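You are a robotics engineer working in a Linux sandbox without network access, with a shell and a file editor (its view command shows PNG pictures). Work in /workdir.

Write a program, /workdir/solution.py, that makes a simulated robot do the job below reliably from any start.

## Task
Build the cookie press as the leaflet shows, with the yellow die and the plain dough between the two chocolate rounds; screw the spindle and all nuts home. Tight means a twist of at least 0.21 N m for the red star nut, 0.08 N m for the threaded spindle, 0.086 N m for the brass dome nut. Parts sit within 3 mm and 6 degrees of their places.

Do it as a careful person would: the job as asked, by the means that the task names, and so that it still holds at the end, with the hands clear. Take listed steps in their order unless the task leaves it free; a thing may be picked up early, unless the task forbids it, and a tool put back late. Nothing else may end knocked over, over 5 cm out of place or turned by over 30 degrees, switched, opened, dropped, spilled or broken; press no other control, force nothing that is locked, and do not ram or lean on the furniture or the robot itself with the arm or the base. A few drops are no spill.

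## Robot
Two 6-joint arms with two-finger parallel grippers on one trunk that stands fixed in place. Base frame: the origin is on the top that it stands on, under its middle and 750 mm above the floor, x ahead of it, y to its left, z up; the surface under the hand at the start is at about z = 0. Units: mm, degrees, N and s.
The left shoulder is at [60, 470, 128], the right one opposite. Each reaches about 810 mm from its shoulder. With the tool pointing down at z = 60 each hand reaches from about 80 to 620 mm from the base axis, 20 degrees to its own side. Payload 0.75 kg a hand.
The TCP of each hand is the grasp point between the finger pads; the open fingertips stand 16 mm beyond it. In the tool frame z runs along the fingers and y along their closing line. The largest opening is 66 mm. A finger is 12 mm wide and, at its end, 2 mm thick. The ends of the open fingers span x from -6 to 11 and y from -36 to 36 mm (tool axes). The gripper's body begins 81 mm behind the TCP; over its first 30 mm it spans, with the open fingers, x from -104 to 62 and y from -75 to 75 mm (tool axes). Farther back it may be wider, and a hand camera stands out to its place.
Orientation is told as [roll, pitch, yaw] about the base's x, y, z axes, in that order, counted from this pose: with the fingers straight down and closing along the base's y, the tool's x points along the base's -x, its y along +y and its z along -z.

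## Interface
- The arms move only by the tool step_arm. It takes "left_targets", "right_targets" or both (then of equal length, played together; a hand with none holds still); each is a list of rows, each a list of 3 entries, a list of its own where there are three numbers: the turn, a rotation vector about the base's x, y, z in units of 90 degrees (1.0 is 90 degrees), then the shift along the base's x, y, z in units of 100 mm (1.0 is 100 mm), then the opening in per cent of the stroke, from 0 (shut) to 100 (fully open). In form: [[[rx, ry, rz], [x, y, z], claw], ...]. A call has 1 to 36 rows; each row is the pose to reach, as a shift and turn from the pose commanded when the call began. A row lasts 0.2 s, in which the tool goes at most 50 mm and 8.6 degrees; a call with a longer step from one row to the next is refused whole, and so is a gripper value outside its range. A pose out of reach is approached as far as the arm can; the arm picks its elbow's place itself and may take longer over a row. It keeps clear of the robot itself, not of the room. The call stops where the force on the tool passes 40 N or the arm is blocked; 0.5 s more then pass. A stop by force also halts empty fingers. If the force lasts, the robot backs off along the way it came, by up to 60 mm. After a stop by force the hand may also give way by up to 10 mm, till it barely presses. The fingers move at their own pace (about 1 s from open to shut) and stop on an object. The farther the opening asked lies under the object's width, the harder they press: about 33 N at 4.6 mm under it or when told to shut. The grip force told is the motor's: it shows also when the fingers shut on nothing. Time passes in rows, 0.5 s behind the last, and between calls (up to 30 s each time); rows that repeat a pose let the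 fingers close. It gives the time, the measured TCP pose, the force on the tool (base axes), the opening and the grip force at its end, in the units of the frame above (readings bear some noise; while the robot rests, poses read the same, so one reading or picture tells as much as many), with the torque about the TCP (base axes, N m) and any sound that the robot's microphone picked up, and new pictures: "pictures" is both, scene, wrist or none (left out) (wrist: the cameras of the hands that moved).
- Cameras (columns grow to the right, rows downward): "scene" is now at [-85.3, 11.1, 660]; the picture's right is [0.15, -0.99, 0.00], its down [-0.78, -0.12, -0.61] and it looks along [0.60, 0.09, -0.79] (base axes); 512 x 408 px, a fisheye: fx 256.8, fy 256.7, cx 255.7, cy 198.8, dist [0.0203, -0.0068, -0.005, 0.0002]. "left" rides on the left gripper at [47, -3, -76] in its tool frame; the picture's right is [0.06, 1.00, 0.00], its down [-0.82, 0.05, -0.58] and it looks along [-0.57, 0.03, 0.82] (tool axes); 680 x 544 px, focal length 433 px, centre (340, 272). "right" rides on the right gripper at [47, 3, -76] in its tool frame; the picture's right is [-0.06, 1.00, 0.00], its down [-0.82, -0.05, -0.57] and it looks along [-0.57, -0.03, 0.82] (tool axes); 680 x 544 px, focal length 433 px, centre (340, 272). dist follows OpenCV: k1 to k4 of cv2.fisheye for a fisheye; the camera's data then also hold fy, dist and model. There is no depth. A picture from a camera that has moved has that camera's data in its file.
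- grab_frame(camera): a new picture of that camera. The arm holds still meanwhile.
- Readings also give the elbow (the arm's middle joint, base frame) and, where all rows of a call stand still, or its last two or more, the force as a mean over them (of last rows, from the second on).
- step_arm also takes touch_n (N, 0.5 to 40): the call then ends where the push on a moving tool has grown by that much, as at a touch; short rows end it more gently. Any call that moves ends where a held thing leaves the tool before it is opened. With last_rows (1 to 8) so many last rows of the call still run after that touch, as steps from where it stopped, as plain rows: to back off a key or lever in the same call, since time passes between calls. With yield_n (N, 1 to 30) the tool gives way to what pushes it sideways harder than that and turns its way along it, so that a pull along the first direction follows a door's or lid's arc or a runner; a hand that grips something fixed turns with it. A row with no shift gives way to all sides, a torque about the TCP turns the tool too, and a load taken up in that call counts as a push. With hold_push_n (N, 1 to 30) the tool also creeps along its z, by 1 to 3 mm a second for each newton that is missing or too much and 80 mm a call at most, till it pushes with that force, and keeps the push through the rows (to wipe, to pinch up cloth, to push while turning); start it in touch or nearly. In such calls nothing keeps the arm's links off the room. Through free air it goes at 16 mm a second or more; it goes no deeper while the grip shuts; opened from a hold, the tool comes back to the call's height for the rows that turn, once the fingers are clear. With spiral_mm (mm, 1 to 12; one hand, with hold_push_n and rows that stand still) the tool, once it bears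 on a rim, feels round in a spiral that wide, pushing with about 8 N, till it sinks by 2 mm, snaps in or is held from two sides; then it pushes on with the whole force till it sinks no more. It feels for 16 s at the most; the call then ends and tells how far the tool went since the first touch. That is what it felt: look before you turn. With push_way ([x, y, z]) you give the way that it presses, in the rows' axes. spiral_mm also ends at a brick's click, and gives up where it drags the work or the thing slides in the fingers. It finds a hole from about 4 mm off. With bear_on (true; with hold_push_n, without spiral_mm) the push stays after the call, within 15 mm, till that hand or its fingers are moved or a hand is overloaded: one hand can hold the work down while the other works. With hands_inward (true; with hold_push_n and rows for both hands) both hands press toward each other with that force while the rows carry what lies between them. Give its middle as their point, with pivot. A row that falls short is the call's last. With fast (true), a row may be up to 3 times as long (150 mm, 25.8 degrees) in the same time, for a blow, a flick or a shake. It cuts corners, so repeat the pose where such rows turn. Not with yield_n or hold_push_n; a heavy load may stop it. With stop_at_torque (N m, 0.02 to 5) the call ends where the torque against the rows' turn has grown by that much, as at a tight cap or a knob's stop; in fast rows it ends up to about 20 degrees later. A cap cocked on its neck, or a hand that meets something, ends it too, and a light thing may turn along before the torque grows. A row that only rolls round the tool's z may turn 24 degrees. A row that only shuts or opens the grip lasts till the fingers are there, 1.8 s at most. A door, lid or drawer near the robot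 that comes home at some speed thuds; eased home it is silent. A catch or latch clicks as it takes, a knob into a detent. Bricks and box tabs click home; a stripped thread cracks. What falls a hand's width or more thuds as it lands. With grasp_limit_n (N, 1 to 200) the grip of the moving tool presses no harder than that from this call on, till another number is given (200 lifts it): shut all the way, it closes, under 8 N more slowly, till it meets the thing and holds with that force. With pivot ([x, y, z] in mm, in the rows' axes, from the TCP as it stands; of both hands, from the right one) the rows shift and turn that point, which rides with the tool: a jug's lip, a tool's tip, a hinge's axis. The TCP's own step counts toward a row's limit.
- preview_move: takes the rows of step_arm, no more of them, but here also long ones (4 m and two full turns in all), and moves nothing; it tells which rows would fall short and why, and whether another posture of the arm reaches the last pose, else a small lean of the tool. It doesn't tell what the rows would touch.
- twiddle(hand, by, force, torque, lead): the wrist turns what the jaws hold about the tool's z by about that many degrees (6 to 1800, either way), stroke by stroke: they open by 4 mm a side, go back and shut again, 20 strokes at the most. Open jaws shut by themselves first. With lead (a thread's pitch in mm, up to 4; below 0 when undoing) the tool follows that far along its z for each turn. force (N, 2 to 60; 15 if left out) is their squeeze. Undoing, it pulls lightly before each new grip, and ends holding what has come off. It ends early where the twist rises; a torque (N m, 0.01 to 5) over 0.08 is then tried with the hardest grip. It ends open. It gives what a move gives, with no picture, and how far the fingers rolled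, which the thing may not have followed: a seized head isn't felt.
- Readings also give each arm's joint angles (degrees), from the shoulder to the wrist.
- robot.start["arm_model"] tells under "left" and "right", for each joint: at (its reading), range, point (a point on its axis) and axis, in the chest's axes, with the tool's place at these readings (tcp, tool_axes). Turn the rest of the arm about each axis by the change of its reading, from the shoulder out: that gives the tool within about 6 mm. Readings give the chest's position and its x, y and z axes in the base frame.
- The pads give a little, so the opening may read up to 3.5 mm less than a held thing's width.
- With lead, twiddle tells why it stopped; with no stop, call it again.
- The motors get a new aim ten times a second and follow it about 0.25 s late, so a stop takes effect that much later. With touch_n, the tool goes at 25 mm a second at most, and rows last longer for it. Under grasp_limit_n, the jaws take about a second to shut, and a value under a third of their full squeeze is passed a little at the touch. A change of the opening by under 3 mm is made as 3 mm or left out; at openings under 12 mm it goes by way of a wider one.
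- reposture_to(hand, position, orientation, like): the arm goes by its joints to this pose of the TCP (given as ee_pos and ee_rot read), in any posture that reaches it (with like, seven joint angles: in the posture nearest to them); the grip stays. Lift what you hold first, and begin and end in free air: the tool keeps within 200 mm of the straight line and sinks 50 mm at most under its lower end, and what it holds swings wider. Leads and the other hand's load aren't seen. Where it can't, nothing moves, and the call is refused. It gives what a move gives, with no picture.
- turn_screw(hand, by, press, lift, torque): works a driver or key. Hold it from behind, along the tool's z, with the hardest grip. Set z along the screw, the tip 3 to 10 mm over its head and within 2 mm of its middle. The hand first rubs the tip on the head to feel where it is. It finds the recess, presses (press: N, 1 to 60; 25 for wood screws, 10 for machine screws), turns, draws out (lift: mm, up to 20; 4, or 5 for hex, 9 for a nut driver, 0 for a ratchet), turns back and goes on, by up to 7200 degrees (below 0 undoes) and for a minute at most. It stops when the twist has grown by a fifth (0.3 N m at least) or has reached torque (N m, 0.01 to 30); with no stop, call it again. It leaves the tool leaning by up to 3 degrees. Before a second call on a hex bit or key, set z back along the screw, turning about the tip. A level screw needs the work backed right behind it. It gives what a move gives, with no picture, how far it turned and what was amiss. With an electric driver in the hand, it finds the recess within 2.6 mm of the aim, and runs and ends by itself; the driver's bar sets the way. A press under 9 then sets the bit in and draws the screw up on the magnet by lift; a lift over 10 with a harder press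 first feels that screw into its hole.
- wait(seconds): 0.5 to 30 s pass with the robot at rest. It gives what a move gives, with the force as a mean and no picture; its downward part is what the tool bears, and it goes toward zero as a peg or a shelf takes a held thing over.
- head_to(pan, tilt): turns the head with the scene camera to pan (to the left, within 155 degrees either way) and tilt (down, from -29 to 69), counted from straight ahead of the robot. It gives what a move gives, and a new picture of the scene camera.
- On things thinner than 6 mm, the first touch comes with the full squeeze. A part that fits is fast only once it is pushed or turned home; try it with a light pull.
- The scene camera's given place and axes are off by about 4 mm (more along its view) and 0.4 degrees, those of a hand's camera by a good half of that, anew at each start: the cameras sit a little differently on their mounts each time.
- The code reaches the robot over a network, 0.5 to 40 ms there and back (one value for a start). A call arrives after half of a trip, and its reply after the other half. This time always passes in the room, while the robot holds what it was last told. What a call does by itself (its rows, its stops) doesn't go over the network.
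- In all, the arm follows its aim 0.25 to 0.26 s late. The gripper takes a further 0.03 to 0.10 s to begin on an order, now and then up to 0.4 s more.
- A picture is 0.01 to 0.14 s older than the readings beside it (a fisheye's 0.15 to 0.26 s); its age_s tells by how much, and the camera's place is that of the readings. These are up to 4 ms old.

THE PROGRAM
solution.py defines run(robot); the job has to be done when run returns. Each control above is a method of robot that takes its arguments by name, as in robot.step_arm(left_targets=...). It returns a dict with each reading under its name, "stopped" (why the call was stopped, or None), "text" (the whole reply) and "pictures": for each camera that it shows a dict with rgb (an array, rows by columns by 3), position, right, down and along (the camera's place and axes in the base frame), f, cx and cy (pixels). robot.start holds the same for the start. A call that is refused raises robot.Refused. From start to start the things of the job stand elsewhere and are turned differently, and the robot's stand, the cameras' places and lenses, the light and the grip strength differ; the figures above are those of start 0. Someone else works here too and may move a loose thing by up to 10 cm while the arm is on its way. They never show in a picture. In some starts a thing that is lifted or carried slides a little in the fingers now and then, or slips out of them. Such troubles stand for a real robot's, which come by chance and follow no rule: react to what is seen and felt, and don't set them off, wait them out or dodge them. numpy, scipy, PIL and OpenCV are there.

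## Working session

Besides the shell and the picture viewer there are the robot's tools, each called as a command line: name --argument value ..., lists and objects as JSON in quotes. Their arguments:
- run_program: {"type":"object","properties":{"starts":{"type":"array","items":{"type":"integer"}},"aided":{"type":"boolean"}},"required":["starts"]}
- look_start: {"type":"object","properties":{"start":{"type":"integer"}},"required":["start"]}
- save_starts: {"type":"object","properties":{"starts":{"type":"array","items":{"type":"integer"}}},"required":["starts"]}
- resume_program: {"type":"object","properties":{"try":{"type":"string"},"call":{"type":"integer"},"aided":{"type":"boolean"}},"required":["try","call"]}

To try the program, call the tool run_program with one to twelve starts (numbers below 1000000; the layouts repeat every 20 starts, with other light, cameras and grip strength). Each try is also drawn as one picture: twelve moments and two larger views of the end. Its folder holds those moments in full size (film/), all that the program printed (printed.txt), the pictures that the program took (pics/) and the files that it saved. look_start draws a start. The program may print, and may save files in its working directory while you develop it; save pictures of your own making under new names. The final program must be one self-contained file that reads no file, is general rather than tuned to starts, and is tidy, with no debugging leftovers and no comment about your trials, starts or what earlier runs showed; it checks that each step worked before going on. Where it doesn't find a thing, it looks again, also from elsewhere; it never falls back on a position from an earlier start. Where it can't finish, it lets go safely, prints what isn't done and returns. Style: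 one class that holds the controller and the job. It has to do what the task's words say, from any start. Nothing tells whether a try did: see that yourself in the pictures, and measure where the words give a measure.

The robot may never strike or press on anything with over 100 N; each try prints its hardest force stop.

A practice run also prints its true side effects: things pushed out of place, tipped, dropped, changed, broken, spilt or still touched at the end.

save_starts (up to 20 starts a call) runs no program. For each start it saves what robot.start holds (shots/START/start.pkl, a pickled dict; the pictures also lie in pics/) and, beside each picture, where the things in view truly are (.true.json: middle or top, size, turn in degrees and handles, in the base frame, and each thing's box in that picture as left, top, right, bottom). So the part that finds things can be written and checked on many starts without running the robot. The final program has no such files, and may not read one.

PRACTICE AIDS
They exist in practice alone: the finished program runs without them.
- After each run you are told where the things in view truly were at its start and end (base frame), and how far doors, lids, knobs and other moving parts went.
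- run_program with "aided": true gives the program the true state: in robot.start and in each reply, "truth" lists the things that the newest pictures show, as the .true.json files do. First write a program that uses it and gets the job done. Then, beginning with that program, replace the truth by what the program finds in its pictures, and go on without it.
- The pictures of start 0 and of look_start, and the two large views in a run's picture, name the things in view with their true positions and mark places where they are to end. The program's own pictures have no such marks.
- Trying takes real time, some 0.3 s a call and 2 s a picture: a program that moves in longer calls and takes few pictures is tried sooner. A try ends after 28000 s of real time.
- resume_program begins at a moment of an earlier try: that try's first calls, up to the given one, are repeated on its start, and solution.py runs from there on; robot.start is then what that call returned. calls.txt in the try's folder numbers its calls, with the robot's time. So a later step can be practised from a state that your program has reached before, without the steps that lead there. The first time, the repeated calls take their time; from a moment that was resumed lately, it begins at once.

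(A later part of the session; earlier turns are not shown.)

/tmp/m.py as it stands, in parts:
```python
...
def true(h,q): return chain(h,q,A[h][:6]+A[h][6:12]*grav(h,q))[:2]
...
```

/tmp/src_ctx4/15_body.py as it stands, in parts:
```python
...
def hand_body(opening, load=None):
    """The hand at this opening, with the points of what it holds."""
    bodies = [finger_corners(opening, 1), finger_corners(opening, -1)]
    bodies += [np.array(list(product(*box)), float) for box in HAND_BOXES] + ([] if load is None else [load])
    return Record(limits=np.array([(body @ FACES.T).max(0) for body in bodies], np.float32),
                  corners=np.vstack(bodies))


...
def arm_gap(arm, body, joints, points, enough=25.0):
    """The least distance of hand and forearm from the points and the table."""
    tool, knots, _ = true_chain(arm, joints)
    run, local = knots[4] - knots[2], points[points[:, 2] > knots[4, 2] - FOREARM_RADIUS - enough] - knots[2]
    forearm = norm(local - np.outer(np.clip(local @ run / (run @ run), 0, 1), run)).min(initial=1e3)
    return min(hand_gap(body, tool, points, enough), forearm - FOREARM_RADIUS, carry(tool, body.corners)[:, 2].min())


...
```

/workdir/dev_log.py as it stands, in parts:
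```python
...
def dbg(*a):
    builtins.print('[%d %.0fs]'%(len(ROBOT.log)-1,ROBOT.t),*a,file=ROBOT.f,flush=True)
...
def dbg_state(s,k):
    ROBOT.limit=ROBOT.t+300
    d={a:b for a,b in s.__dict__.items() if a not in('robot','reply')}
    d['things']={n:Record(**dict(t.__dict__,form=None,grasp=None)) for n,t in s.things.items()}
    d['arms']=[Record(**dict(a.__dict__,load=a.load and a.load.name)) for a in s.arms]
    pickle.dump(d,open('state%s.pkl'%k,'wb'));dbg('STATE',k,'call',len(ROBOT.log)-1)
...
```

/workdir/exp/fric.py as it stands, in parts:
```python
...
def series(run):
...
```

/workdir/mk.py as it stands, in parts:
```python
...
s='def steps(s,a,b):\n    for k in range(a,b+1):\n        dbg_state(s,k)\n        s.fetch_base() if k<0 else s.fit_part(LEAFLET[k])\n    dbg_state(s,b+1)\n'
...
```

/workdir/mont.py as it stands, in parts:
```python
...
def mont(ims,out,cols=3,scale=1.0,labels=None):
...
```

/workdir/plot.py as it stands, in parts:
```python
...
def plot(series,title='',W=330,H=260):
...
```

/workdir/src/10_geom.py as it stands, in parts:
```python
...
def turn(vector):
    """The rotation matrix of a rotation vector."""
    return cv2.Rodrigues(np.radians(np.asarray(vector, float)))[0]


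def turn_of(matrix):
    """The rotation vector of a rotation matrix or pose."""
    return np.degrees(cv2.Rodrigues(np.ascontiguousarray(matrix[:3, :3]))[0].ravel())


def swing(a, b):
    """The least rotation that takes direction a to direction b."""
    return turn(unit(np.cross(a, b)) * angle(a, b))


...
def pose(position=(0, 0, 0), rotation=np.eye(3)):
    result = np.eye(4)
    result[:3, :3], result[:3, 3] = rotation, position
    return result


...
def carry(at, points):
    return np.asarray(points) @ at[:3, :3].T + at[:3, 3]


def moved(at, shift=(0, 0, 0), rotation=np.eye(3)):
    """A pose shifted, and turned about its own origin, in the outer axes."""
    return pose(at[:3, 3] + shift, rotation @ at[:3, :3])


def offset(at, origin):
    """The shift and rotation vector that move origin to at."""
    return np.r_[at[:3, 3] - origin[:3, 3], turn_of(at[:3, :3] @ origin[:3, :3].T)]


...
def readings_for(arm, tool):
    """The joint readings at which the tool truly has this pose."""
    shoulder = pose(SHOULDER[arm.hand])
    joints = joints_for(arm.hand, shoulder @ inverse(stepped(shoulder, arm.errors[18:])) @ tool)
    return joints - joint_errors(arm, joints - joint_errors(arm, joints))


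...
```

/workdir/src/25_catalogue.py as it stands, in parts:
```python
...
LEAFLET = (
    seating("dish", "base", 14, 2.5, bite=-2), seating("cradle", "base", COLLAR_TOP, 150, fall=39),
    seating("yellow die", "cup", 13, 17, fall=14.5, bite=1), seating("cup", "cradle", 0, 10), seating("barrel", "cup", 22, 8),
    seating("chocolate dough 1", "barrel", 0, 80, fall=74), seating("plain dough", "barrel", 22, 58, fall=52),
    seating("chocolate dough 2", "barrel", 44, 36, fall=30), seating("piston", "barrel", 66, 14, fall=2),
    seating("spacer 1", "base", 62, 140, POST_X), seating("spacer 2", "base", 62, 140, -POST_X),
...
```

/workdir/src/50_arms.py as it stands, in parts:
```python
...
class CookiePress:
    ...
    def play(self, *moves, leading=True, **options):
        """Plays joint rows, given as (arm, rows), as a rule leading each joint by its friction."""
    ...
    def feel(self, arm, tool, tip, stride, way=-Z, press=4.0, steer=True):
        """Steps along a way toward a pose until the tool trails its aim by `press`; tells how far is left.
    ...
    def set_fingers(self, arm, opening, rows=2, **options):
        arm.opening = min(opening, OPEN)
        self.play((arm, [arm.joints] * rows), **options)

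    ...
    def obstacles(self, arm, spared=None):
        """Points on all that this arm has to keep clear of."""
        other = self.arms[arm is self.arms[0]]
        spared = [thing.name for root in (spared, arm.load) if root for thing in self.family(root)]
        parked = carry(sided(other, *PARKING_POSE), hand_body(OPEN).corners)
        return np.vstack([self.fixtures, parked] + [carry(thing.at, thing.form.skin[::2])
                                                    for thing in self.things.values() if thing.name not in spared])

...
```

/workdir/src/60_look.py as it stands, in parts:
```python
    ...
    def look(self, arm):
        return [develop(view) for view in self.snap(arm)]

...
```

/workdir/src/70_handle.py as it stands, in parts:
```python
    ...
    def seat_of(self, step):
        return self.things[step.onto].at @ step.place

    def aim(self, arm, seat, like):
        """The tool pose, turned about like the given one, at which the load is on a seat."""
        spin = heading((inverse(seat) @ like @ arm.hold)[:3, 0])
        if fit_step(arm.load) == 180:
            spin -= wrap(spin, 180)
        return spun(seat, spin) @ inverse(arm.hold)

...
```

```bash
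cd /workdir; ls runs | tail; grep -n "twiddle" runs/019_start7/log.txt | cut -c1-900 | head -4; grep -B12 -m1 'STATE star nut 1' runs/019_start7/log.txt; ls runs/019_start7; cat runs/019_start7/calls.txt | tail -8; cat shots/7/*.true.json 2>/dev/null | head -5; ls shots/7 shots/7/pics
```

```text
012_start6
012_start8
012_start9
013_start7
014_start7
015_start7
016_start7
017_start7
018_start7
019_start7
397:[340 1097s] twiddle [ -2.83  -2.79   5.31  -2.65   1.26 174.72] [-68.59  15.28 -16.9   -0.31  89.4  175.22] 66.0 None ['time_s: 1097.0', 'fingers rolled: 133.0', 'strokes: 5'] ['stopped', 'text', 'time_s', 'left_ee_pos', 'left_ee_rot', 'left_ft_force', 'left_mean force', 'left_ft_torque', 'left_gripper_width', 'left_finger_force', 'left_joint angles', 'left_elbow', 'right_ee_pos', 'right_ee_rot', 'right_ft_force', 'right_mean force', 'right_ft_torque', 'right_gripper_width', 'right_finger_force', 'right_joint angles', 'right_elbow', 'chest position', 'chest axes', 'head pan, tilt', 'fingers rolled', 'strokes', 'pictures']
413:[356 1179s] twiddle [ -2.64  -3.45  -1.17  -0.14  -1.73 175.06] [-68.24  17.41 -18.81  -1.02  91.61 175.23] 66.0 None ['time_s: 1179.2', 'fingers rolled: 3.0', 'strokes: 3'] ['stopped', 'text', 'time_s', 'left_ee_pos', 'left_ee_rot', 'left_ft_force', 'left_mean force', 'left_ft_torque', 'left_gripper_width', 'left_finger_force', 'left_joint angles', 'left_elbow', 'right_ee_pos', 'right_ee_rot', 'right_ft_force', 'right_mean force', 'right_ft_torque', 'right_gripper_width', 'right_finger_force', 'right_joint angles', 'right_elbow', 'chest position', 'chest axes', 'head pan, tilt', 'fingers rolled', 'strokes', 'pictures']
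430:[373 1258s] twiddle [ -6.22  -4.53  -2.77  -0.14  -0.15 174.82] [-68.52  16.56 -17.25  -1.44  89.97 175.18] 66.0 None ['time_s: 1257.9', 'fingers rolled: 3.0', 'strokes: 3'] ['stopped', 'text', 'time_s', 'left_ee_pos', 'left_ee_rot', 'left_ft_force', 'left_mean force', 'left_ft_torque', 'left_gripper_width', 'left_finger_force', 'left_joint angles', 'left_elbow', 'right_ee_pos', 'right_ee_rot', 'right_ft_force', 'right_mean force', 'right_ft_torque', 'right_gripper_width', 'right_finger_force', 'right_joint angles', 'right_elbow', 'chest position', 'chest axes', 'head pan, tilt', 'fingers rolled', 'strokes', 'pictures']
447:[391 1343s] twiddle [ -1.5   -0.57  -1.97  -1.96  -0.98 175.03] [-68.41  16.15 -16.79  -0.14  89.93 175.09] 66.0 None ['time_s: 1343.4', 'fingers rolled: 3.0', 'strokes: 3'] ['stopped', 'text', 'time_s', 'left_ee_pos', 'left_ee_rot', 'left_ft_force', 'left_mean force', 'left_ft_torque', 'left_gripper_width', 'left_finger_force', 'left_joint angles', 'left_elbow', 'right_ee_pos', 'right_ee_rot', 'right_ft_force', 'right_mean force', 'right_ft_torque', 'right_gripper_width', 'right_finger_force', 'right_joint angles', 'right_elbow', 'chest position', 'chest axes', 'head pan, tilt', 'fingers rolled', 'strokes', 'pictures']
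[330 1014s] fit base 0.66 [-1.02  0.62 -0.04  0.03  0.14 -0.  ] [162.27  61.45  -1.12]
[330 1014s] travel left 18 2 [-68.  15. -22.  -2.  94.  21.]
[332 1019s]   feel [ 1.27 -2.   -0.45 -0.36 -0.04 -0.05] 0.0 [3.3, -8.3, 2.0] 26.6
[332 1019s]   settle [ 1.27 -2.   -0.45 -0.36 -0.04 -0.05]
[333 1020s]   settle [ 0.93 -1.43 -0.54 -0.16  0.06 -0.05]
[334 1021s]   settle [ 0.3  -0.77 -0.52  0.04  0.16 -0.05]
[335 1022s]   settle [-0.13  0.   -0.7   0.23  0.27 -0.05]
[336 1022s]   feel [-0.33  0.98 -1.68  0.43  0.28 -0.13] 0.5 [2.5, -5.9, 4.7] 26.6
[337 1023s]   feel [-0.09 -0.09 -0.7   0.24  0.17 -0.13] 0.8 [1.3, -2.2, 0.8] 26.6
[338 1024s]   feel [ 0.01 -0.07 -1.4   0.24  0.17 -0.1 ] 0.9 [1.8, -4.1, 2.4] 26.6
[339 1025s]   feel [ 0.25 -0.4   0.7   0.14  0.07 -0.09] 0.0 [1.7, -6.3, 5.1] 26.6
[339 1025s] entered star nut 1 6.7 [-0.25  0.4   9.3  -0.14 -0.07  0.09]
[339 1025s] STATE star nut 1 call 339
calls.txt
film
film.png
fits.pkl
log.pkl
log.txt
pics
printed.txt
solution.py
state10.pkl
state11.pkl
state12.pkl
state5.pkl
state6.pkl
state7.pkl
state8.pkl
state9.pkl
statestar nut 1.pkl
700 1267.1 s step_arm
701 1267.8 s step_arm
702 1268.7 s step_arm
703 1269.7 s step_arm
704 1270.6 s step_arm
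705 1271.4 s step_arm
706 1272.4 s step_arm
707 1343.4 s twiddle
shots/7:
pics
start.pkl

shots/7/pics:
000_left.json
000_left.png
000_left.true.json
000_right.json
000_right.png
000_right.true.json
000_scene.json
000_scene.png
000_scene.true.json
```

```bash
cd /workdir; cat exp/fric.py; cat plot.py; ls runs; cat build.py; python - <<'E'
import json
print(open('/workdir/shots/7/pics/000_scene.true.json').read()[:1500])
E
```

```text
from dv import *
def series(run):
    log=load(run);out=[]
    for h in HANDS:
        rd=lambda r:tool_pose(r[h+'_ee_pos'],*r[h+'_ee_rot'])
        C=rd(log[0][2]);q0=joints_for(h,C);c0=q0
        for i,(nm,a,r) in enumerate(log):
            if i==0 or isinstance(r,str): continue
            if nm=='twiddle' and a['hand']==h or r.get('stopped'): break
            if nm!='step_arm' or h+'_targets' not in a: continue
            rows=[joints_for(h,moved(C,100*np.array(w[1]),turn(90*np.array(w[0])))) for w in a[h+'_targets']]
            w=a[h+'_targets'][-1];C=moved(C,100*np.array(w[1]),turn(90*np.array(w[0])));c=rows[-1];q=joints_for(h,rd(r))
            out.append(Record(h=h,i=i,n=len(rows),c=c,q=q,dc=c-c0,dq=q-q0,last=c-(rows[-2] if len(rows)>1 else c0),tq=weight_torques(h,q)));q0=q;c0=c
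    return out
if __name__=='__main__':
  ims=[]
  for run in sys.argv[1:]:
    S=series(run)
    for h in HANDS:
      for j in range(6):
        im=np.full((300,310,3),255,'u1')
        for y in range(-3,4): cv2.line(im,(0,150-y*50),(310,150-y*50),(200,200,200))
        for s in S:
            if s.h!=h: continue
            x=s.tq[j]*(25,25,50,100,100,300)[j]+(0 if j in(1,2) else 150) if j in(1,2,3,4) else s.i*300/S[-1].i
            d=s.dq[j] if s.n==1 else s.last[j]
            cv2.circle(im,(int(x),int(150-50*(s.c-s.q)[j])),1 if s.n==1 else 2,(0,0,255) if d>.08 else (255,0,0) if d<-.08 else (150,150,150),-1)
        ims.append(im)
  mont(ims,'v/a.png',6,labels=[i%6 for i in range(len(ims))])
import numpy as np,cv2
COL=[(200,0,0),(0,150,0),(0,0,220),(200,0,200),(0,160,200),(120,120,0),(0,0,0)]
def plot(series,title='',W=330,H=260):
    im=np.full((H,W,3),255,np.uint8)
    xs=np.concatenate([np.asarray(s[0],float) for s in series]);ys=np.concatenate([np.asarray(s[1],float) for s in series])
    x0,x1,y0,y1=xs.min(),xs.max()+1e-9,ys.min(),ys.max()+1e-9
    f=lambda x,y:np.c_[40+(np.asarray(x)-x0)/(x1-x0)*(W-50),H-20-(np.asarray(y)-y0)/(y1-y0)*(H-40)].astype(np.int32)
    for t in np.linspace(y0,y1,5):
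        p=f([x0,x1],[t,t]);cv2.line(im,p[0],p[1],(225,225,225));cv2.putText(im,'%.3g'%t,(0,p[0][1]+4),0,.35,(0,0,0))
    for t in np.linspace(x0,x1,5):
        p=f([t,t],[y0,y1]);cv2.line(im,p[0],p[1],(225,225,225));cv2.putText(im,'%.3g'%t,(p[0][0]-12,H-5),0,.35,(0,0,0))
    for k,(x,y) in enumerate(series):
        p=f(x,y);cv2.polylines(im,[p],False,COL[k%7],1,cv2.LINE_AA)
        for a in p:cv2.circle(im,a,1,COL[k%7],-1)
    cv2.putText(im,title,(45,12),0,.45,(0,0,0));return im
002_start7
003_start0
004_start0
005_start1
005_start19
005_start3
006_start1
006_start14
006_start15
006_start16
006_start2
006_start4
006_start5
006_start7
006_start8
006_start9
007_start0
008_start16
008_start7
009_start0
009_start1
009_start7
010_start0
011_start7
012_start0
012_start1
012_start14
012_start2
012_start3
012_start4
012_start5
012_start6
012_start8
012_start9
013_start7
014_start7
015_start7
016_start7
017_start7
018_start7
019_start7
import sys,glob
s=''.join(open(f).read() for f in sorted(glob.glob('/workdir/src/*.py')))
if len(sys.argv)>1: s+=open('/workdir/dev_log.py').read()+''.join(open(f).read() for f in sys.argv[1:])
else: s=''.join(l for l in s.splitlines(True) if not l.strip().startswith('dbg'))
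open('/workdir/solution.py','w').write(s)
compile(s,'solution.py','exec')
{"time_s": 0.0, "things": [{"name": "cookie press base", "centre": [266.0, 104.0, 101.0], "size": [180.0, 115.0, 202.0], "yaw": 117.0, "tilt": 0, "foot_top_z": [0.0, 202.0], "box": [235, 174, 303, 243]}, {"name": "drip dish", "centre": [250.0, -73.0, 18.0], "size": [58.0, 58.0, 16.0], "yaw": -87.0, "tilt": 0, "foot_top_z": [10.0, 26.0], "box": [317, 230, 339, 251]}, {"name": "cradle plate", "centre": [265.0, 392.0, 15.0], "size": [158.0, 58.0, 10.0], "yaw": -90.0, "tilt": 0, "foot_top_z": [10.0, 20.0], "box": [155, 180, 206, 209]}, {"name": "brass die cup", "centre": [328.0, -69.0, 25.0], "size": [56.0, 56.0, 30.0], "yaw": -87.0, "tilt": 0, "foot_top_z": [10.0, 40.0], "box": [321, 205, 341, 225]}, {"name": "yellow flower die", "centre": [257.0, -217.0, 15.0], "size": [45.0, 45.0, 9.0], "yaw": -87.0, "tilt": 0, "foot_top_z": [10.0, 19.0], "box": [366, 243, 382, 260]}, {"name": "clear press barrel", "centre": [410.0, -36.0, 50.0], "size": [45.0, 45.0, 80.0], "yaw": 133.0, "tilt": 0, "foot_top_z": [10.0, 90.0], "box": [317, 172, 338, 200]}, {"name": "chocolate dough round", "centre": [331.0, -141.0, 21.0], "size": [36.0, 36.0, 22.0], "yaw": -87.0, "tilt": 0, "foot_top_z": [10.0, 32.0], "box": [348, 215, 360, 229]}, {"name": "plain dough round", "centre": [335.0, -213.0, 21.0], "size": [36.0, 36.0, 22.0], "yaw": -87.0, "tilt": 0, "foot_top_z": [10.0, 32.0], "box": [370, 220, 383, 235]}, {"name": "chocolate dough round", "centre": [338.0, -285.0, 21.0], "size": [36.0, 36.0, 22.0],
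```

```bash
cd /workdir; cat > /tmp/a.py <<'E'
import sys; sys.path.insert(0,'/workdir/exp')
from fric import *
S=[s for s in series('019_start7') if s.h=='left']
print(len(S))
ims=[plot([([s.i for s in S],[(s.c-s.q)[j] for s in S])],f'q{j+1} cmd-meas',W=500,H=260) for j in range(6)]
mont(ims,'v/a.png',3)
E
./py /tmp/a.py
```

```text
215
```

View /workdir/v/a.png

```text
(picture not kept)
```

```bash
cd /workdir; cat > exp/sc1.py <<'E'
ROBOT.limit=1e9
arm=s.arms[0];step=LEAFLET[12];seat=s.seat_of(step);tip=arm.hold[:3,3]
dbg("hold",offset(arm.hold,pose(rotation=arm.hold[:3,:3])))
goal=s.aim(arm,seat,arm.tool)
s.feel(arm,goal,tip,2.5,press=3,steer=False)
def tr():
    t=s.reply.get("truth") or []
    t=t.get("things",[]) if isinstance(t,dict) else t
    return [{k:v for k,v in x.items() if k not in("box","size","name")} for x in t if "star nut" in x["name"] and x["centre"][2]>100]
def state(tag):
    p=carry(arm.tool,Z*tip[2])-seat[:3,3]
    dbg(tag,"q6 %.1f"%arm.joints[5],"strain %.1f"%arm.strain[5],p,np.degrees(arm.tool[:2,2]),"F",s.reply["left_ft_force"],"T",s.reply["left_ft_torque"],arm.width,s.reply["left_finger_force"],tr())
def roll(deg,sink=0,per=8.,gain=0.3,**k):
    n=int(np.ceil(abs(deg)/per))
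    here=carry(arm.tool,Z*tip[2])
    t=moved(arm.tool,(seat[:3,3]-here)*[gain,gain,0]-Z*sink,turn(gain*turn_of(swing(arm.tool[:3,2],-Z))))
    q=readings_for(arm,t)+[0,0,0,0,0,deg]
    s.play((arm,list(np.linspace(arm.joints,q,n+1)[1:])),leading=False,**k)
pts=s.obstacles(arm);body=hand_body(42)
free=[(q,round(float(arm_gap(arm,body,np.r_[arm.joints[:5],q],pts[pts[:,2]>215])))) for q in range(-165,166,15)]
dbg(free)
ok=[q for q,g in free if g>10]
hi=arm.joints[5]
while hi<160 and any(abs(hi+5-q)<8 for q in ok): hi+=5
lo=arm.joints[5]
while lo>-160 and any(abs(lo-5-q)<8 for q in ok): lo-=5
dbg(lo,hi)
s.look(arm);state("start")
arm.strain[5]=0
for stroke in range(12):
    while arm.joints[5]<hi-16 and arm.strain[5]<2:
        arm.strain[5]*=0.5
        roll(16,0.09);state("turn")
    s.look(arm);state("end")
    if arm.strain[5]>=2: break
    load,arm.load=arm.load,None
    s.set_fingers(arm,42);state("open")
    back=60*int((arm.joints[5]-lo)/60)
    for _ in range(back//60):
        roll(-60,per=20,gain=0.6,fast=True);state("back")
    s.set_fingers(arm,0);state("shut")
    arm.strain[5]=0
dbg_state(s,"tight")
for _ in range(25):
    roll(2,gain=0);state("more");dbg([l for l in s.reply["text"].splitlines() if not l.startswith(("left_", "right_", "chest", "head","time","truth"))])
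s.look(arm);state("end")
E
python mk.py 16 "019_start7:star nut 1:0:exp/sc1.py"
```

```text
runs/019_start7 star nut 1 call 339 (add the resumed calls) t 1025
```

resume_program --try "019_start7" --call 655 --aided true

```text
start 7: the program ran to its end; ended at 1030 s after 0 calls; force stops 0; side effects: pr nut1 is still touched; picture: runs/020_start7/film.png
truly, at the start (base frame, mm): cookie press base middle [266.0, 104.0, 101.0], turned 117.0 degrees; drip dish middle [250.0, -73.0, 18.0], turned -87.0 degrees; cradle plate middle [265.0, 392.0, 15.0], turned -90.0 degrees; brass die cup middle [328.0, -69.0, 25.0], turned -87.0 degrees; yellow flower die middle [257.0, -217.0, 15.0], turned -87.0 degrees; clear press barrel middle [410.0, -36.0, 50.0], turned 133.0 degrees; chocolate dough round middle [331.0, -141.0, 21.0], turned -87.0 degrees; plain dough round middle [335.0, -213.0, 21.0], turned -87.0 degrees; chocolate dough round middle [338.0, -285.0, 21.0], turned -87.0 degrees; white piston middle [425.0, -139.0, 23.0], turned 15.0 degrees; spacer tube middle [430.0, 450.0, 65.0], turned -90.0 degrees; spacer tube middle [430.0, 395.0, 65.0], turned -90.0 degrees; press bridge middle [343.0, 392.0, 20.0], turned -90.0 degrees; black hand grip middle [420.0, 267.0, 16.0], turned -90.0 degrees; red star nut middle [260.0, 263.0, 19.0], turned -90.0 degrees; red star nut middle [322.0, 263.0, 19.0], turned -90.0 degrees
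truly, at the end (base frame, mm): cookie press base middle [162.0, 60.0, 101.0], turned -179.0 degrees; cradle plate middle [162.0, 59.0, 57.0], turned 1.0 degrees; brass die cup middle [160.0, 59.0, 67.0], turned -104.0 degrees; spacer tube middle [226.0, 61.0, 117.0], turned -158.0 degrees; spacer tube middle [98.0, 57.0, 117.0], turned -156.0 degrees; press bridge middle [164.0, 59.0, 194.0], turned 1.0 degrees; black hand grip middle [420.0, 267.0, 16.0], turned -90.0 degrees; red star nut middle [260.0, 263.0, 19.0], turned -90.0 degrees; red star nut middle [226.0, 61.0, 207.0], turned -149.0 degrees; threaded spindle middle [430.0, 330.0, 53.0], turned -90.0 degrees; brass dome nut middle [430.0, -267.0, 21.0], turned -49.0 degrees; green tea towel middle [288.0, -459.0, 21.0], its own corners [[374.0, -562.0, 7.0], [255.0, -477.0, 1.0], [186.0, -376.0, 35.0], [401.0, -497.0, 18.0]], 19% lying open; blue bar die middle [260.0, -289.0, 15.0], turned -87.0 degrees; red star die middle [253.0, -145.0, 15.0], turned -87.0 degrees; green pastry board middle [333.0, -177.0, 5.0], turned -87.0 degrees; cookie press leaflet middle [570.0, 100.0, 133.0], turned -90.0 degrees
robot.start["time_s"]
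           ^^^^^^^^^^^^^^^^^^^^^^^
AssertionError: 1030.0
```

```bash
cd /workdir; sed -i 's/<2.5:/<9:/' mk.py; python mk.py 16 "019_start7:star nut 1:0:exp/sc1.py"; sed -n 650,658p runs/019_start7/calls.txt
```

```text
runs/019_start7 star nut 1 call 339 (add the resumed calls) t 1025
650 1020.6 s step_arm
651 1021.5 s step_arm
652 1022.5 s step_arm
653 1023.4 s step_arm
654 1024.3 s step_arm
655 1025.3 s step_arm
656 1097.0 s twiddle
657 1097.7 s step_arm
658 1098.5 s step_arm
```

resume_program --try "019_start7" --call 655 --aided true

```text
start 7: the program ran to its end; ended at 1368 s after 340 calls; force stops 0; side effects: pr bridge is still touched; picture: runs/021_start7/film.png
truly, at the start (base frame, mm): cookie press base middle [266.0, 104.0, 101.0], turned 117.0 degrees; drip dish middle [250.0, -73.0, 18.0], turned -87.0 degrees; cradle plate middle [265.0, 392.0, 15.0], turned -90.0 degrees; brass die cup middle [328.0, -69.0, 25.0], turned -87.0 degrees; yellow flower die middle [257.0, -217.0, 15.0], turned -87.0 degrees; clear press barrel middle [410.0, -36.0, 50.0], turned 133.0 degrees; chocolate dough round middle [331.0, -141.0, 21.0], turned -87.0 degrees; plain dough round middle [335.0, -213.0, 21.0], turned -87.0 degrees; chocolate dough round middle [338.0, -285.0, 21.0], turned -87.0 degrees; white piston middle [425.0, -139.0, 23.0], turned 15.0 degrees; spacer tube middle [430.0, 450.0, 65.0], turned -90.0 degrees; spacer tube middle [430.0, 395.0, 65.0], turned -90.0 degrees; press bridge middle [343.0, 392.0, 20.0], turned -90.0 degrees; black hand grip middle [420.0, 267.0, 16.0], turned -90.0 degrees; red star nut middle [260.0, 263.0, 19.0], turned -90.0 degrees; red star nut middle [322.0, 263.0, 19.0],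 turned -90.0 degrees
truly, at the end (base frame, mm): cookie press base middle [204.0, 63.0, 101.0], turned 144.0 degrees; drip dish middle [204.0, 62.0, 22.0], turned -84.0 degrees; cradle plate middle [203.0, 63.0, 57.0], turned -36.0 degrees; brass die cup middle [203.0, 61.0, 67.0], turned -142.0 degrees; clear press barrel middle [203.0, 60.0, 114.0], turned 82.0 degrees; white piston middle [203.0, 59.0, 153.0], turned 15.0 degrees; spacer tube middle [255.0, 24.0, 117.0], turned 164.0 degrees; spacer tube middle [152.0, 100.0, 117.0], turned 166.0 degrees; press bridge middle [204.0, 62.0, 182.0], turned -36.0 degrees; black hand grip middle [420.0, 267.0, 16.0], turned -90.0 degrees; red star nut middle [260.0, 263.0, 19.0], turned -90.0 degrees; red star nut middle [255.0, 25.0, 196.0], turned 43.0 degrees; threaded spindle middle [430.0, 330.0, 53.0], turned -90.0 degrees; brass dome nut middle [431.0, -267.0, 21.0], turned -49.0 degrees; green tea towel middle [288.0, -459.0, 21.0], its own corners [[374.0, -562.0, 7.0], [255.0, -477.0, 1.0], [186.0, -376.0, 35.0], [401.0, -497.0, 18.0]], 19% lying open; blue bar die middle [261.0, -290.0, 15.0], turned -87.0 degrees
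```

```bash
cd /workdir; sed -e "s/'centre': //; s/'foot_top_z': //; s/'//g; s/, /,/g; s/  */ /g" runs/021_start7/log.txt | cut -c1-200 | head -62
```

```text
[0 1030s] hold [ 0.33 0.87 20.05 0. 0. 0. ]
[1 1031s] feel [ 0.54 0.76 -14.71 1.43 0.59 0.01] 2.0 [1.5,-4.9,10.4] 26.6
[2 1032s] feel [ 0.5 0.77 -14.79 1.73 0.7 0.01] 4.1 [0.6,-4.4,12.0] 26.6
[2 1032s] [(-165,25),(-150,25),(-135,25),(-120,25),(-105,25),(-90,25),(-75,25),(-60,25),(-45,25),(-30,25),(-15,25),(0,25),(15,25),(30,25),(45,25),(60,25),(75,25),(90,25),(105,25),(120,25),(135,25),(15
[2 1032s] -163.9595044318712 161.0404955681288
[3 1033s] start q6 21.0 strain 0.0 [-1.37 -1.13 14.8 ] [ 0.84 -2.58] F [1.2,-4.6,11.1] T [0.21,0.04,0.07] 26.6 33.3 [{[226.0,62.0,207.0],yaw: -149.0,tilt: 2,[198.0,216.0]}]
[4 1034s] turn q6 36.7 strain 0.4 [-1.9 -0.79 14.73] [ 0.47 -1.96] F [-2.2,2.2,5.5] T [-0.14,0.01,0.13] 26.6 32.9 [{[226.0,62.0,207.0],yaw: -165.0,tilt: 2,[198.0,216.0]}]
[5 1035s] turn q6 52.8 strain 0.1 [-1.86 -0.61 14.64] [ 0.34 -1.73] F [-1.7,3.1,6.8] T [-0.12,-0.05,0.15] 26.6 33.4 [{[226.0,62.0,207.0],yaw: 179.0,tilt: 1,[198.0,216.0]}]
[6 1036s] turn q6 69.0 strain -0.1 [-1.69 -0.4 14.69] [ 0.26 -1.18] F [-1.5,3.1,5.3] T [-0.1,0.01,0.15] 26.6 33.0 [{[226.0,62.0,207.0],yaw: 163.0,tilt: 1,[198.0,216.0]}]
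[7 1037s] turn q6 85.1 strain -0.1 [-1.41 -0.62 14.6 ] [ 0.22 -0.99] F [-3.0,2.6,6.1] T [-0.19,0.04,0.11] 26.6 33.0 [{[227.0,61.0,207.0],yaw: 147.0,tilt: 1,[198.0,216.0]}]
[8 1038s] turn q6 100.7 strain 0.3 [-1.5 -0.28 14.64] [ 0.24 -0.61] F [-2.8,3.8,5.3] T [-0.16,0.08,0.1] 26.6 32.5 [{[227.0,61.0,207.0],yaw: 131.0,tilt: 1,[198.0,216.0]}]
[9 1039s] turn q6 116.7 strain 0.2 [-1.59 -0.36 14.64] [ 0.24 -0.55] F [-2.8,1.9,6.0] T [-0.14,0.07,0.15] 26.6 33.2 [{[227.0,61.0,207.0],yaw: 115.0,tilt: 1,[198.0,216.0]}]
[10 1040s] turn q6 132.8 strain 0.1 [-1.41 -0.19 14.66] [ 0.21 -0.37] F [-2.4,1.4,6.7] T [-0.11,0.03,0.11] 26.6 33.4 [{[227.0,61.0,207.0],yaw: 99.0,tilt: 1,[198.0,216.0]}]
[11 1041s] turn q6 148.9 strain 0.0 [-1.61 -0.48 14.65] [ 0.19 -0.35] F [-2.5,1.7,6.3] T [-0.15,0.1,0.07] 26.6 33.3 [{[227.0,61.0,207.0],yaw: 83.0,tilt: 1,[198.0,216.0]}]
[12 1041s] end q6 148.9 strain 0.0 [-1.61 -0.38 14.66] [ 0.19 -0.35] F [-2.2,2.9,5.4] T [-0.21,0.1,0.08] 26.6 32.9 [{[227.0,61.0,207.0],yaw: 83.0,tilt: 1,[198.0,216.0]}]
[13 1043s] open q6 148.9 strain 0.0 [-1.28 -1.05 14.64] [ 0.29 -0.55] F [2.1,-4.6,2.5] T [0.08,-0.03,0.03] 41.8 0.0 [{[227.0,61.0,207.0],yaw: 83.0,tilt: 0,[198.0,215.0]}]
[14 1044s] back q6 90.6 strain -1.3 [-0.74 2.4 7. ] [-0.62 1.32] F [-2.0,3.1,-1.0] T [-0.01,-0.06,-0.06] 42.0 1.1 [{[226.0,62.0,207.0],yaw: 84.0,tilt: 0,[198.0,215.0]}]
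[15 1046s] back q6 29.9 strain -0.9 [ 1.99 -0.05 5.73] [-0.23 0.63] F [0.2,-1.0,1.7] T [-0.08,-0.02,-0.05] 40.3 0.1 [{[226.0,61.0,202.0],yaw: 85.0,tilt: 0,[193.0,210.0]}]
[16 1047s] back q6 -29.8 strain -1.1 [1.89 0.03 2.23] [-0.26 0.6 ] F [1.5,-5.5,1.8] T [0.06,0.01,-0.07] 40.3 0.0 [{[226.0,61.0,202.0],yaw: 85.0,tilt: 0,[193.0,210.0]}]
[17 1048s] back q6 -89.8 strain -1.3 [2.51 0.4 0.54] [-0.16 0.74] F [3.3,-8.5,1.9] T [0.1,-0.06,-0.09] 40.3 0.1 [{[226.0,61.0,202.0],yaw: 85.0,tilt: 0,[193.0,210.0]}]
[18 1049s] back q6 -150.2 strain -1.2 [ 3.77 0.95 -0.22] [0.3 0.87] F [2.2,-4.9,2.1] T [-0.07,0.02,-0.03] 40.3 0.1 [{[226.0,61.0,202.0],yaw: 85.0,tilt: 0,[193.0,210.0]}]
[19 1050s] shut q6 -150.7 strain -0.8 [-0.91 0.48 -0.21] [-0.07 1.01] F [1.3,-5.3,1.8] T [0.08,0.11,-0.07] 26.9 32.9 [{[226.0,61.0,202.0],yaw: 85.0,tilt: 0,[193.0,210.0]}]
[20 1052s] turn q6 -135.5 strain 0.9 [-0.76 0.39 -0.33] [0.06 0.77] F [2.0,-7.2,4.0] T [0.32,0.15,0.1] 26.9 33.2 [{[226.0,61.0,202.0],yaw: 69.0,tilt: 0,[193.0,210.0]}]
[21 1052s] turn q6 -119.1 strain 0.1 [-0.69 0.14 -0.39] [-0.24 0.34] F [2.6,-6.8,3.8] T [0.24,-0.02,0.09] 26.9 32.9 [{[226.0,61.0,202.0],yaw: 53.0,tilt: 0,[193.0,210.0]}]
[22 1053s] turn q6 -102.8 strain -0.2 [-0.72 0. -0.42] [-0.59 0.21] F [0.4,-4.1,0.0] T [0.3,-0.07,0.11] 26.9 33.2 [{[226.0,61.0,202.0],yaw: 37.0,tilt: 0,[193.0,210.0]}]
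[23 1054s] turn q6 -86.9 strain -0.1 [-0.71 -0.16 -0.55] [-0.81 0.04] F [0.1,-4.4,-0.3] T [0.33,-0.06,0.11] 26.9 33.1 [{[226.0,61.0,202.0],yaw: 21.0,tilt: 0,[193.0,210.0]}]
[24 1055s] turn q6 -70.7 strain -0.2 [-0.63 -0.5 -0.56] [-0.85 -0.06] F [0.2,-1.9,-0.3] T [0.25,-0.18,0.14] 26.6 32.9 [{[226.0,61.0,202.0],yaw: 4.0,tilt: 0,[193.0,210.0]}]
[25 1056s] turn q6 -54.7 strain -0.3 [-0.67 -0.64 -0.58] [-0.96 -0.17] F [0.1,-4.0,0.4] T [0.4,-0.15,0.12] 26.6 32.6 [{[226.0,61.0,202.0],yaw: -12.0,tilt: 0,[193.0,210.0]}]
[26 1057s] turn q6 -38.7 strain -0.2 [-0.83 -0.75 -0.59] [-1.09 -0.2 ] F [-1.0,-2.1,-0.3] T [0.29,-0.14,0.14] 26.6 32.8 [{[226.0,61.0,202.0],yaw: -28.0,tilt: 0,[193.0,210.0]}]
[27 1058s] turn q6 -22.5 strain -0.4 [-0.94 -0.98 -0.59] [-1.12 -0.27] F [0.9,-4.8,0.3] T [0.2,-0.26,0.1] 26.6 33.0 [{[226.0,61.0,201.0],yaw: -44.0,tilt: 0,[193.0,210.0]}]
[28 1059s] turn q6 -6.5 strain -0.3 [-1.07 -1.11 -0.7 ] [-1.19 -0.35] F [1.1,-5.3,0.7] T [0.18,-0.13,0.1] 26.6 33.2 [{[226.0,61.0,201.0],yaw: -60.0,tilt: 0,[193.0,210.0]}]
[29 1060s] turn q6 9.7 strain -0.4 [-1.31 -1.11 -0.71] [-1.3 -0.37] F [1.3,-5.6,0.0] T [0.13,-0.06,0.11] 26.6 33.3 [{[226.0,61.0,201.0],yaw: -76.0,tilt: 0,[193.0,210.0]}]
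[30 1061s] turn q6 25.7 strain -0.3 [-1.55 -1.01 -0.71] [-1.39 -0.37] F [-1.1,-1.3,-0.7] T [-0.03,-0.07,0.15] 26.6 33.3 [{[226.0,61.0,201.0],yaw: -92.0,tilt: 0,[193.0,210.0]}]
[31 1062s] turn q6 41.8 strain -0.4 [-1.66 -0.9 -0.71] [-1.42 -0.32] F [1.8,-7.3,0.4] T [0.13,0.08,0.15] 26.6 32.8 [{[226.0,61.0,201.0],yaw: -108.0,tilt: 0,[193.0,210.0]}]
[32 1063s] turn q6 57.6 strain -0.1 [-1.85 -0.84 -0.72] [-1.39 -0.44] F [2.2,-9.1,1.0] T [0.2,0.2,0.11] 26.6 32.6 [{[226.0,61.0,201.0],yaw: -124.0,tilt: 0,[193.0,210.0]}]
[33 1064s] turn q6 73.7 strain -0.3 [-1.94 -0.78 -0.83] [-1.34 -0.56] F [1.7,-10.2,4.3] T [0.3,0.21,0.12] 26.6 32.5 [{[226.0,61.0,201.0],yaw: -140.0,tilt: 0,[193.0,210.0]}]
[34 1065s] turn q6 89.8 strain -0.4 [-2.05 -0.57 -0.83] [-1.37 -0.54] F [-0.2,-7.5,0.8] T [0.3,0.23,0.11] 26.6 32.9 [{[226.0,61.0,201.0],yaw: -156.0,tilt: 0,[193.0,210.0]}]
[35 1066s] turn q6 106.1 strain -0.6 [-2.27 -0.32 -0.82] [-1.41 -0.41] F [0.2,-8.5,2.1] T [0.29,0.1,0.09] 26.6 33.1 [{[226.0,61.0,201.0],yaw: -173.0,tilt: 0,[193.0,210.0]}]
[36 1066s] turn q6 122.1 strain -0.4 [-2.22 -0.14 -0.92] [-1.29 -0.48] F [-0.5,-7.2,0.9] T [0.28,0.05,0.09] 26.6 32.4 [{[226.0,61.0,201.0],yaw: 171.0,tilt: 0,[192.0,210.0]}]
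[37 1067s] turn q6 138.3 strain -0.5 [-2.09 -0.05 -1.02] [-1.21 -0.51] F [-1.5,-4.7,0.5] T [0.2,-0.01,0.15] 26.6 32.7 [{[226.0,61.0,201.0],yaw: 155.0,tilt: 0,[192.0,209.0]}]
[38 1068s] turn q6 154.5 strain -0.5 [-2.02 0.16 -1.13] [-1.29 -0.51] F [-0.3,-4.3,-0.8] T [0.25,-0.02,0.12] 26.6 32.8 [{[226.0,61.0,201.0],yaw: 139.0,tilt: 0,[192.0,209.0]}]
[39 1069s] end q6 154.8 strain -0.8 [-2.03 0.16 -1.13] [-1.3 -0.5] F [-1.0,-4.0,0.8] T [0.23,-0.09,0.11] 26.6 32.7 [{[226.0,61.0,201.0],yaw: 139.0,tilt: 0,[192.0,209.0]}]
[40 1070s] open q6 154.8 strain -0.8 [ 5.69 1.9 -1.16] [-0.99 -0.78] F [2.8,-5.4,2.4] T [0.05,0.08,0.03] 41.8 0.1 [{[226.0,61.0,201.0],yaw: 139.0,tilt: 0,[192.0,209.0]}]
[41 1072s] back q6 94.5 strain -1.1 [5.52 5.91 1.78] [0.28 0.77] F [-2.1,6.7,-3.5] T [-0.02,0.0,-0.08] 41.8 0.1 [{[226.0,61.0,201.0],yaw: 144.0,tilt: 0,[192.0,209.0]}]
[42 1073s] back q6 33.3 strain -0.6 [3.15 3.08 2.34] [1.23 1.7 ] F [-2.4,8.3,-3.6] T [-0.09,0.04,-0.06] 41.8 0.0 [{[226.0,61.0,201.0],yaw: 144.0,tilt: 0,[192.0,209.0]}]
[43 1074s] back q6 -26.6 strain -0.6 [1.79 1.62 2.82] [1.26 1.52] F [-0.6,4.2,0.0] T [0.1,-0.04,-0.08] 41.8 0.2 [{[226.0,61.0,201.0],yaw: 144.0,tilt: 0,[192.0,209.0]}]
[44 1075s] back q6 -87.0 strain 0.1 [ 0.36 -0.18 3.08] [1.11 1.22] F [-0.5,5.1,-2.1] T [0.07,-0.03,-0.11] 41.8 0.1 [{[226.0,61.0,201.0],yaw: 144.0,tilt: 0,[192.0,209.0]}]
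[45 1076s] back q6 -147.1 strain 0.5 [-0.41 -0.6 3.1 ] [1.18 1.41] F [-2.2,7.3,-3.4] T [-0.06,-0.08,-0.07] 41.8 0.1 [{[226.0,61.0,201.0],yaw: 144.0,tilt: 0,[192.0,209.0]}]
[46 1077s] shut q6 -147.4 strain 0.9 [-0.81 -1.14 3.18] [1.16 1.31] F [-0.5,3.8,0.0] T [0.08,0.04,-0.06] 27.1 33.2 [{[226.0,61.0,201.0],yaw: 144.0,tilt: 0,[192.0,209.0]}]
[47 1078s] turn q6 -132.1 strain 0.9 [-1.28 -1.4 3.04] [0.72 1.12] F [-1.5,2.7,0.3] T [-0.17,-0.32,0.16] 27.1 33.0 [{[226.0,61.0,201.0],yaw: 127.0,tilt: 0,[192.0,209.0]}]
[48 1079s] turn q6 -116.0 strain 0.6 [-1.73 -1.29 2.87] [0.08 0.83] F [0.9,-3.4,6.7] T [0.23,-0.06,0.13] 26.9 33.1 [{[226.0,61.0,201.0],yaw: 111.0,tilt: 0,[192.0,209.0]}]
[49 1080s] turn q6 -99.3 strain -0.3 [-2.04 -1.14 2.73] [-0.45 0.67] F [1.3,-2.0,7.3] T [0.11,-0.14,0.14] 26.9 32.8 [{[226.0,61.0,201.0],yaw: 94.0,tilt: 0,[192.0,209.0]}]
[50 1081s] turn q6 -83.3 strain -0.1 [-2.41 -0.85 2.72] [-0.65 0.63] F [-1.8,-1.2,5.0] T [0.14,-0.18,0.11] 26.9 33.0 [{[226.0,61.0,201.0],yaw: 78.0,tilt: 0,[192.0,209.0]}]
[51 1082s] turn q6 -67.2 strain -0.1 [-2.5 -0.49 2.61] [-0.86 0.54] F [-1.0,-0.7,5.3] T [0.18,-0.2,0.14] 26.9 33.0 [{[226.0,61.0,201.0],yaw: 62.0,tilt: 0,[192.0,209.0]}]
[52 1083s] turn q6 -50.9 strain -0.4 [-2.27 -0.12 2.67] [-1.27 0.42] F [0.8,-1.9,7.5] T [0.49,-0.11,0.1] 26.9 33.0 [{[226.0,61.0,201.0],yaw: 45.0,tilt: 0,[192.0,209.0]}]
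[53 1084s] turn q6 -34.5 strain -0.6 [-2.24 0.19 2.65] [-1.44 0.18] F [0.0,-3.2,8.0] T [0.5,-0.13,0.14] 26.9 33.1 [{[226.0,61.0,200.0],yaw: 29.0,tilt: 0,[192.0,209.0]}]
[54 1085s] turn q6 -18.4 strain -0.4 [-2.16 0.36 2.34] [-1.47 0.09] F [-1.8,1.5,4.8] T [0.28,-0.31,0.11] 26.9 32.7 [{[226.0,61.0,200.0],yaw: 13.0,tilt: 0,[192.0,209.0]}]
[55 1086s] turn q6 -2.4 strain -0.4 [-1.98 0.58 2.34] [-1.51 0.15] F [-2.2,1.9,4.3] T [0.26,-0.28,0.09] 26.9 33.1 [{[226.0,61.0,200.0],yaw: -3.0,tilt: 0,[192.0,209.0]}]
[56 1087s] turn q6 14.1 strain -0.8 [-1.73 0.65 2.33] [-1.61 0.07] F [-3.0,5.0,1.9] T [0.3,-0.32,0.12] 26.9 33.6 [{[226.0,61.0,200.0],yaw: -20.0,tilt: 0,[192.0,209.0]}]
[57 1088s] turn q6 30.0 strain -0.4 [-1.38 0.74 2.22] [-1.73 0.01] F [-2.2,4.8,3.2] T [0.36,-0.14,0.09] 26.9 33.2 [{[226.0,61.0,200.0],yaw: -36.0,tilt: 0,[192.0,209.0]}]
[58 1089s] turn q6 45.8 strain -0.1 [-1.2 0.7 2.2] [-1.75 -0.1 ] F [-3.4,6.2,1.2] T [0.31,0.09,0.1] 26.9 32.7 [{[226.0,61.0,200.0],yaw: -52.0,tilt: 0,[192.0,209.0]}]
[59 1090s] turn q6 62.1 strain -0.5 [-0.95 0.49 2.19] [-1.86 -0.17] F [-3.4,5.7,3.5] T [0.42,0.17,0.06] 26.9 33.1 [{[226.0,61.0,200.0],yaw: -68.0,tilt: 0,[192.0,209.0]}]
```

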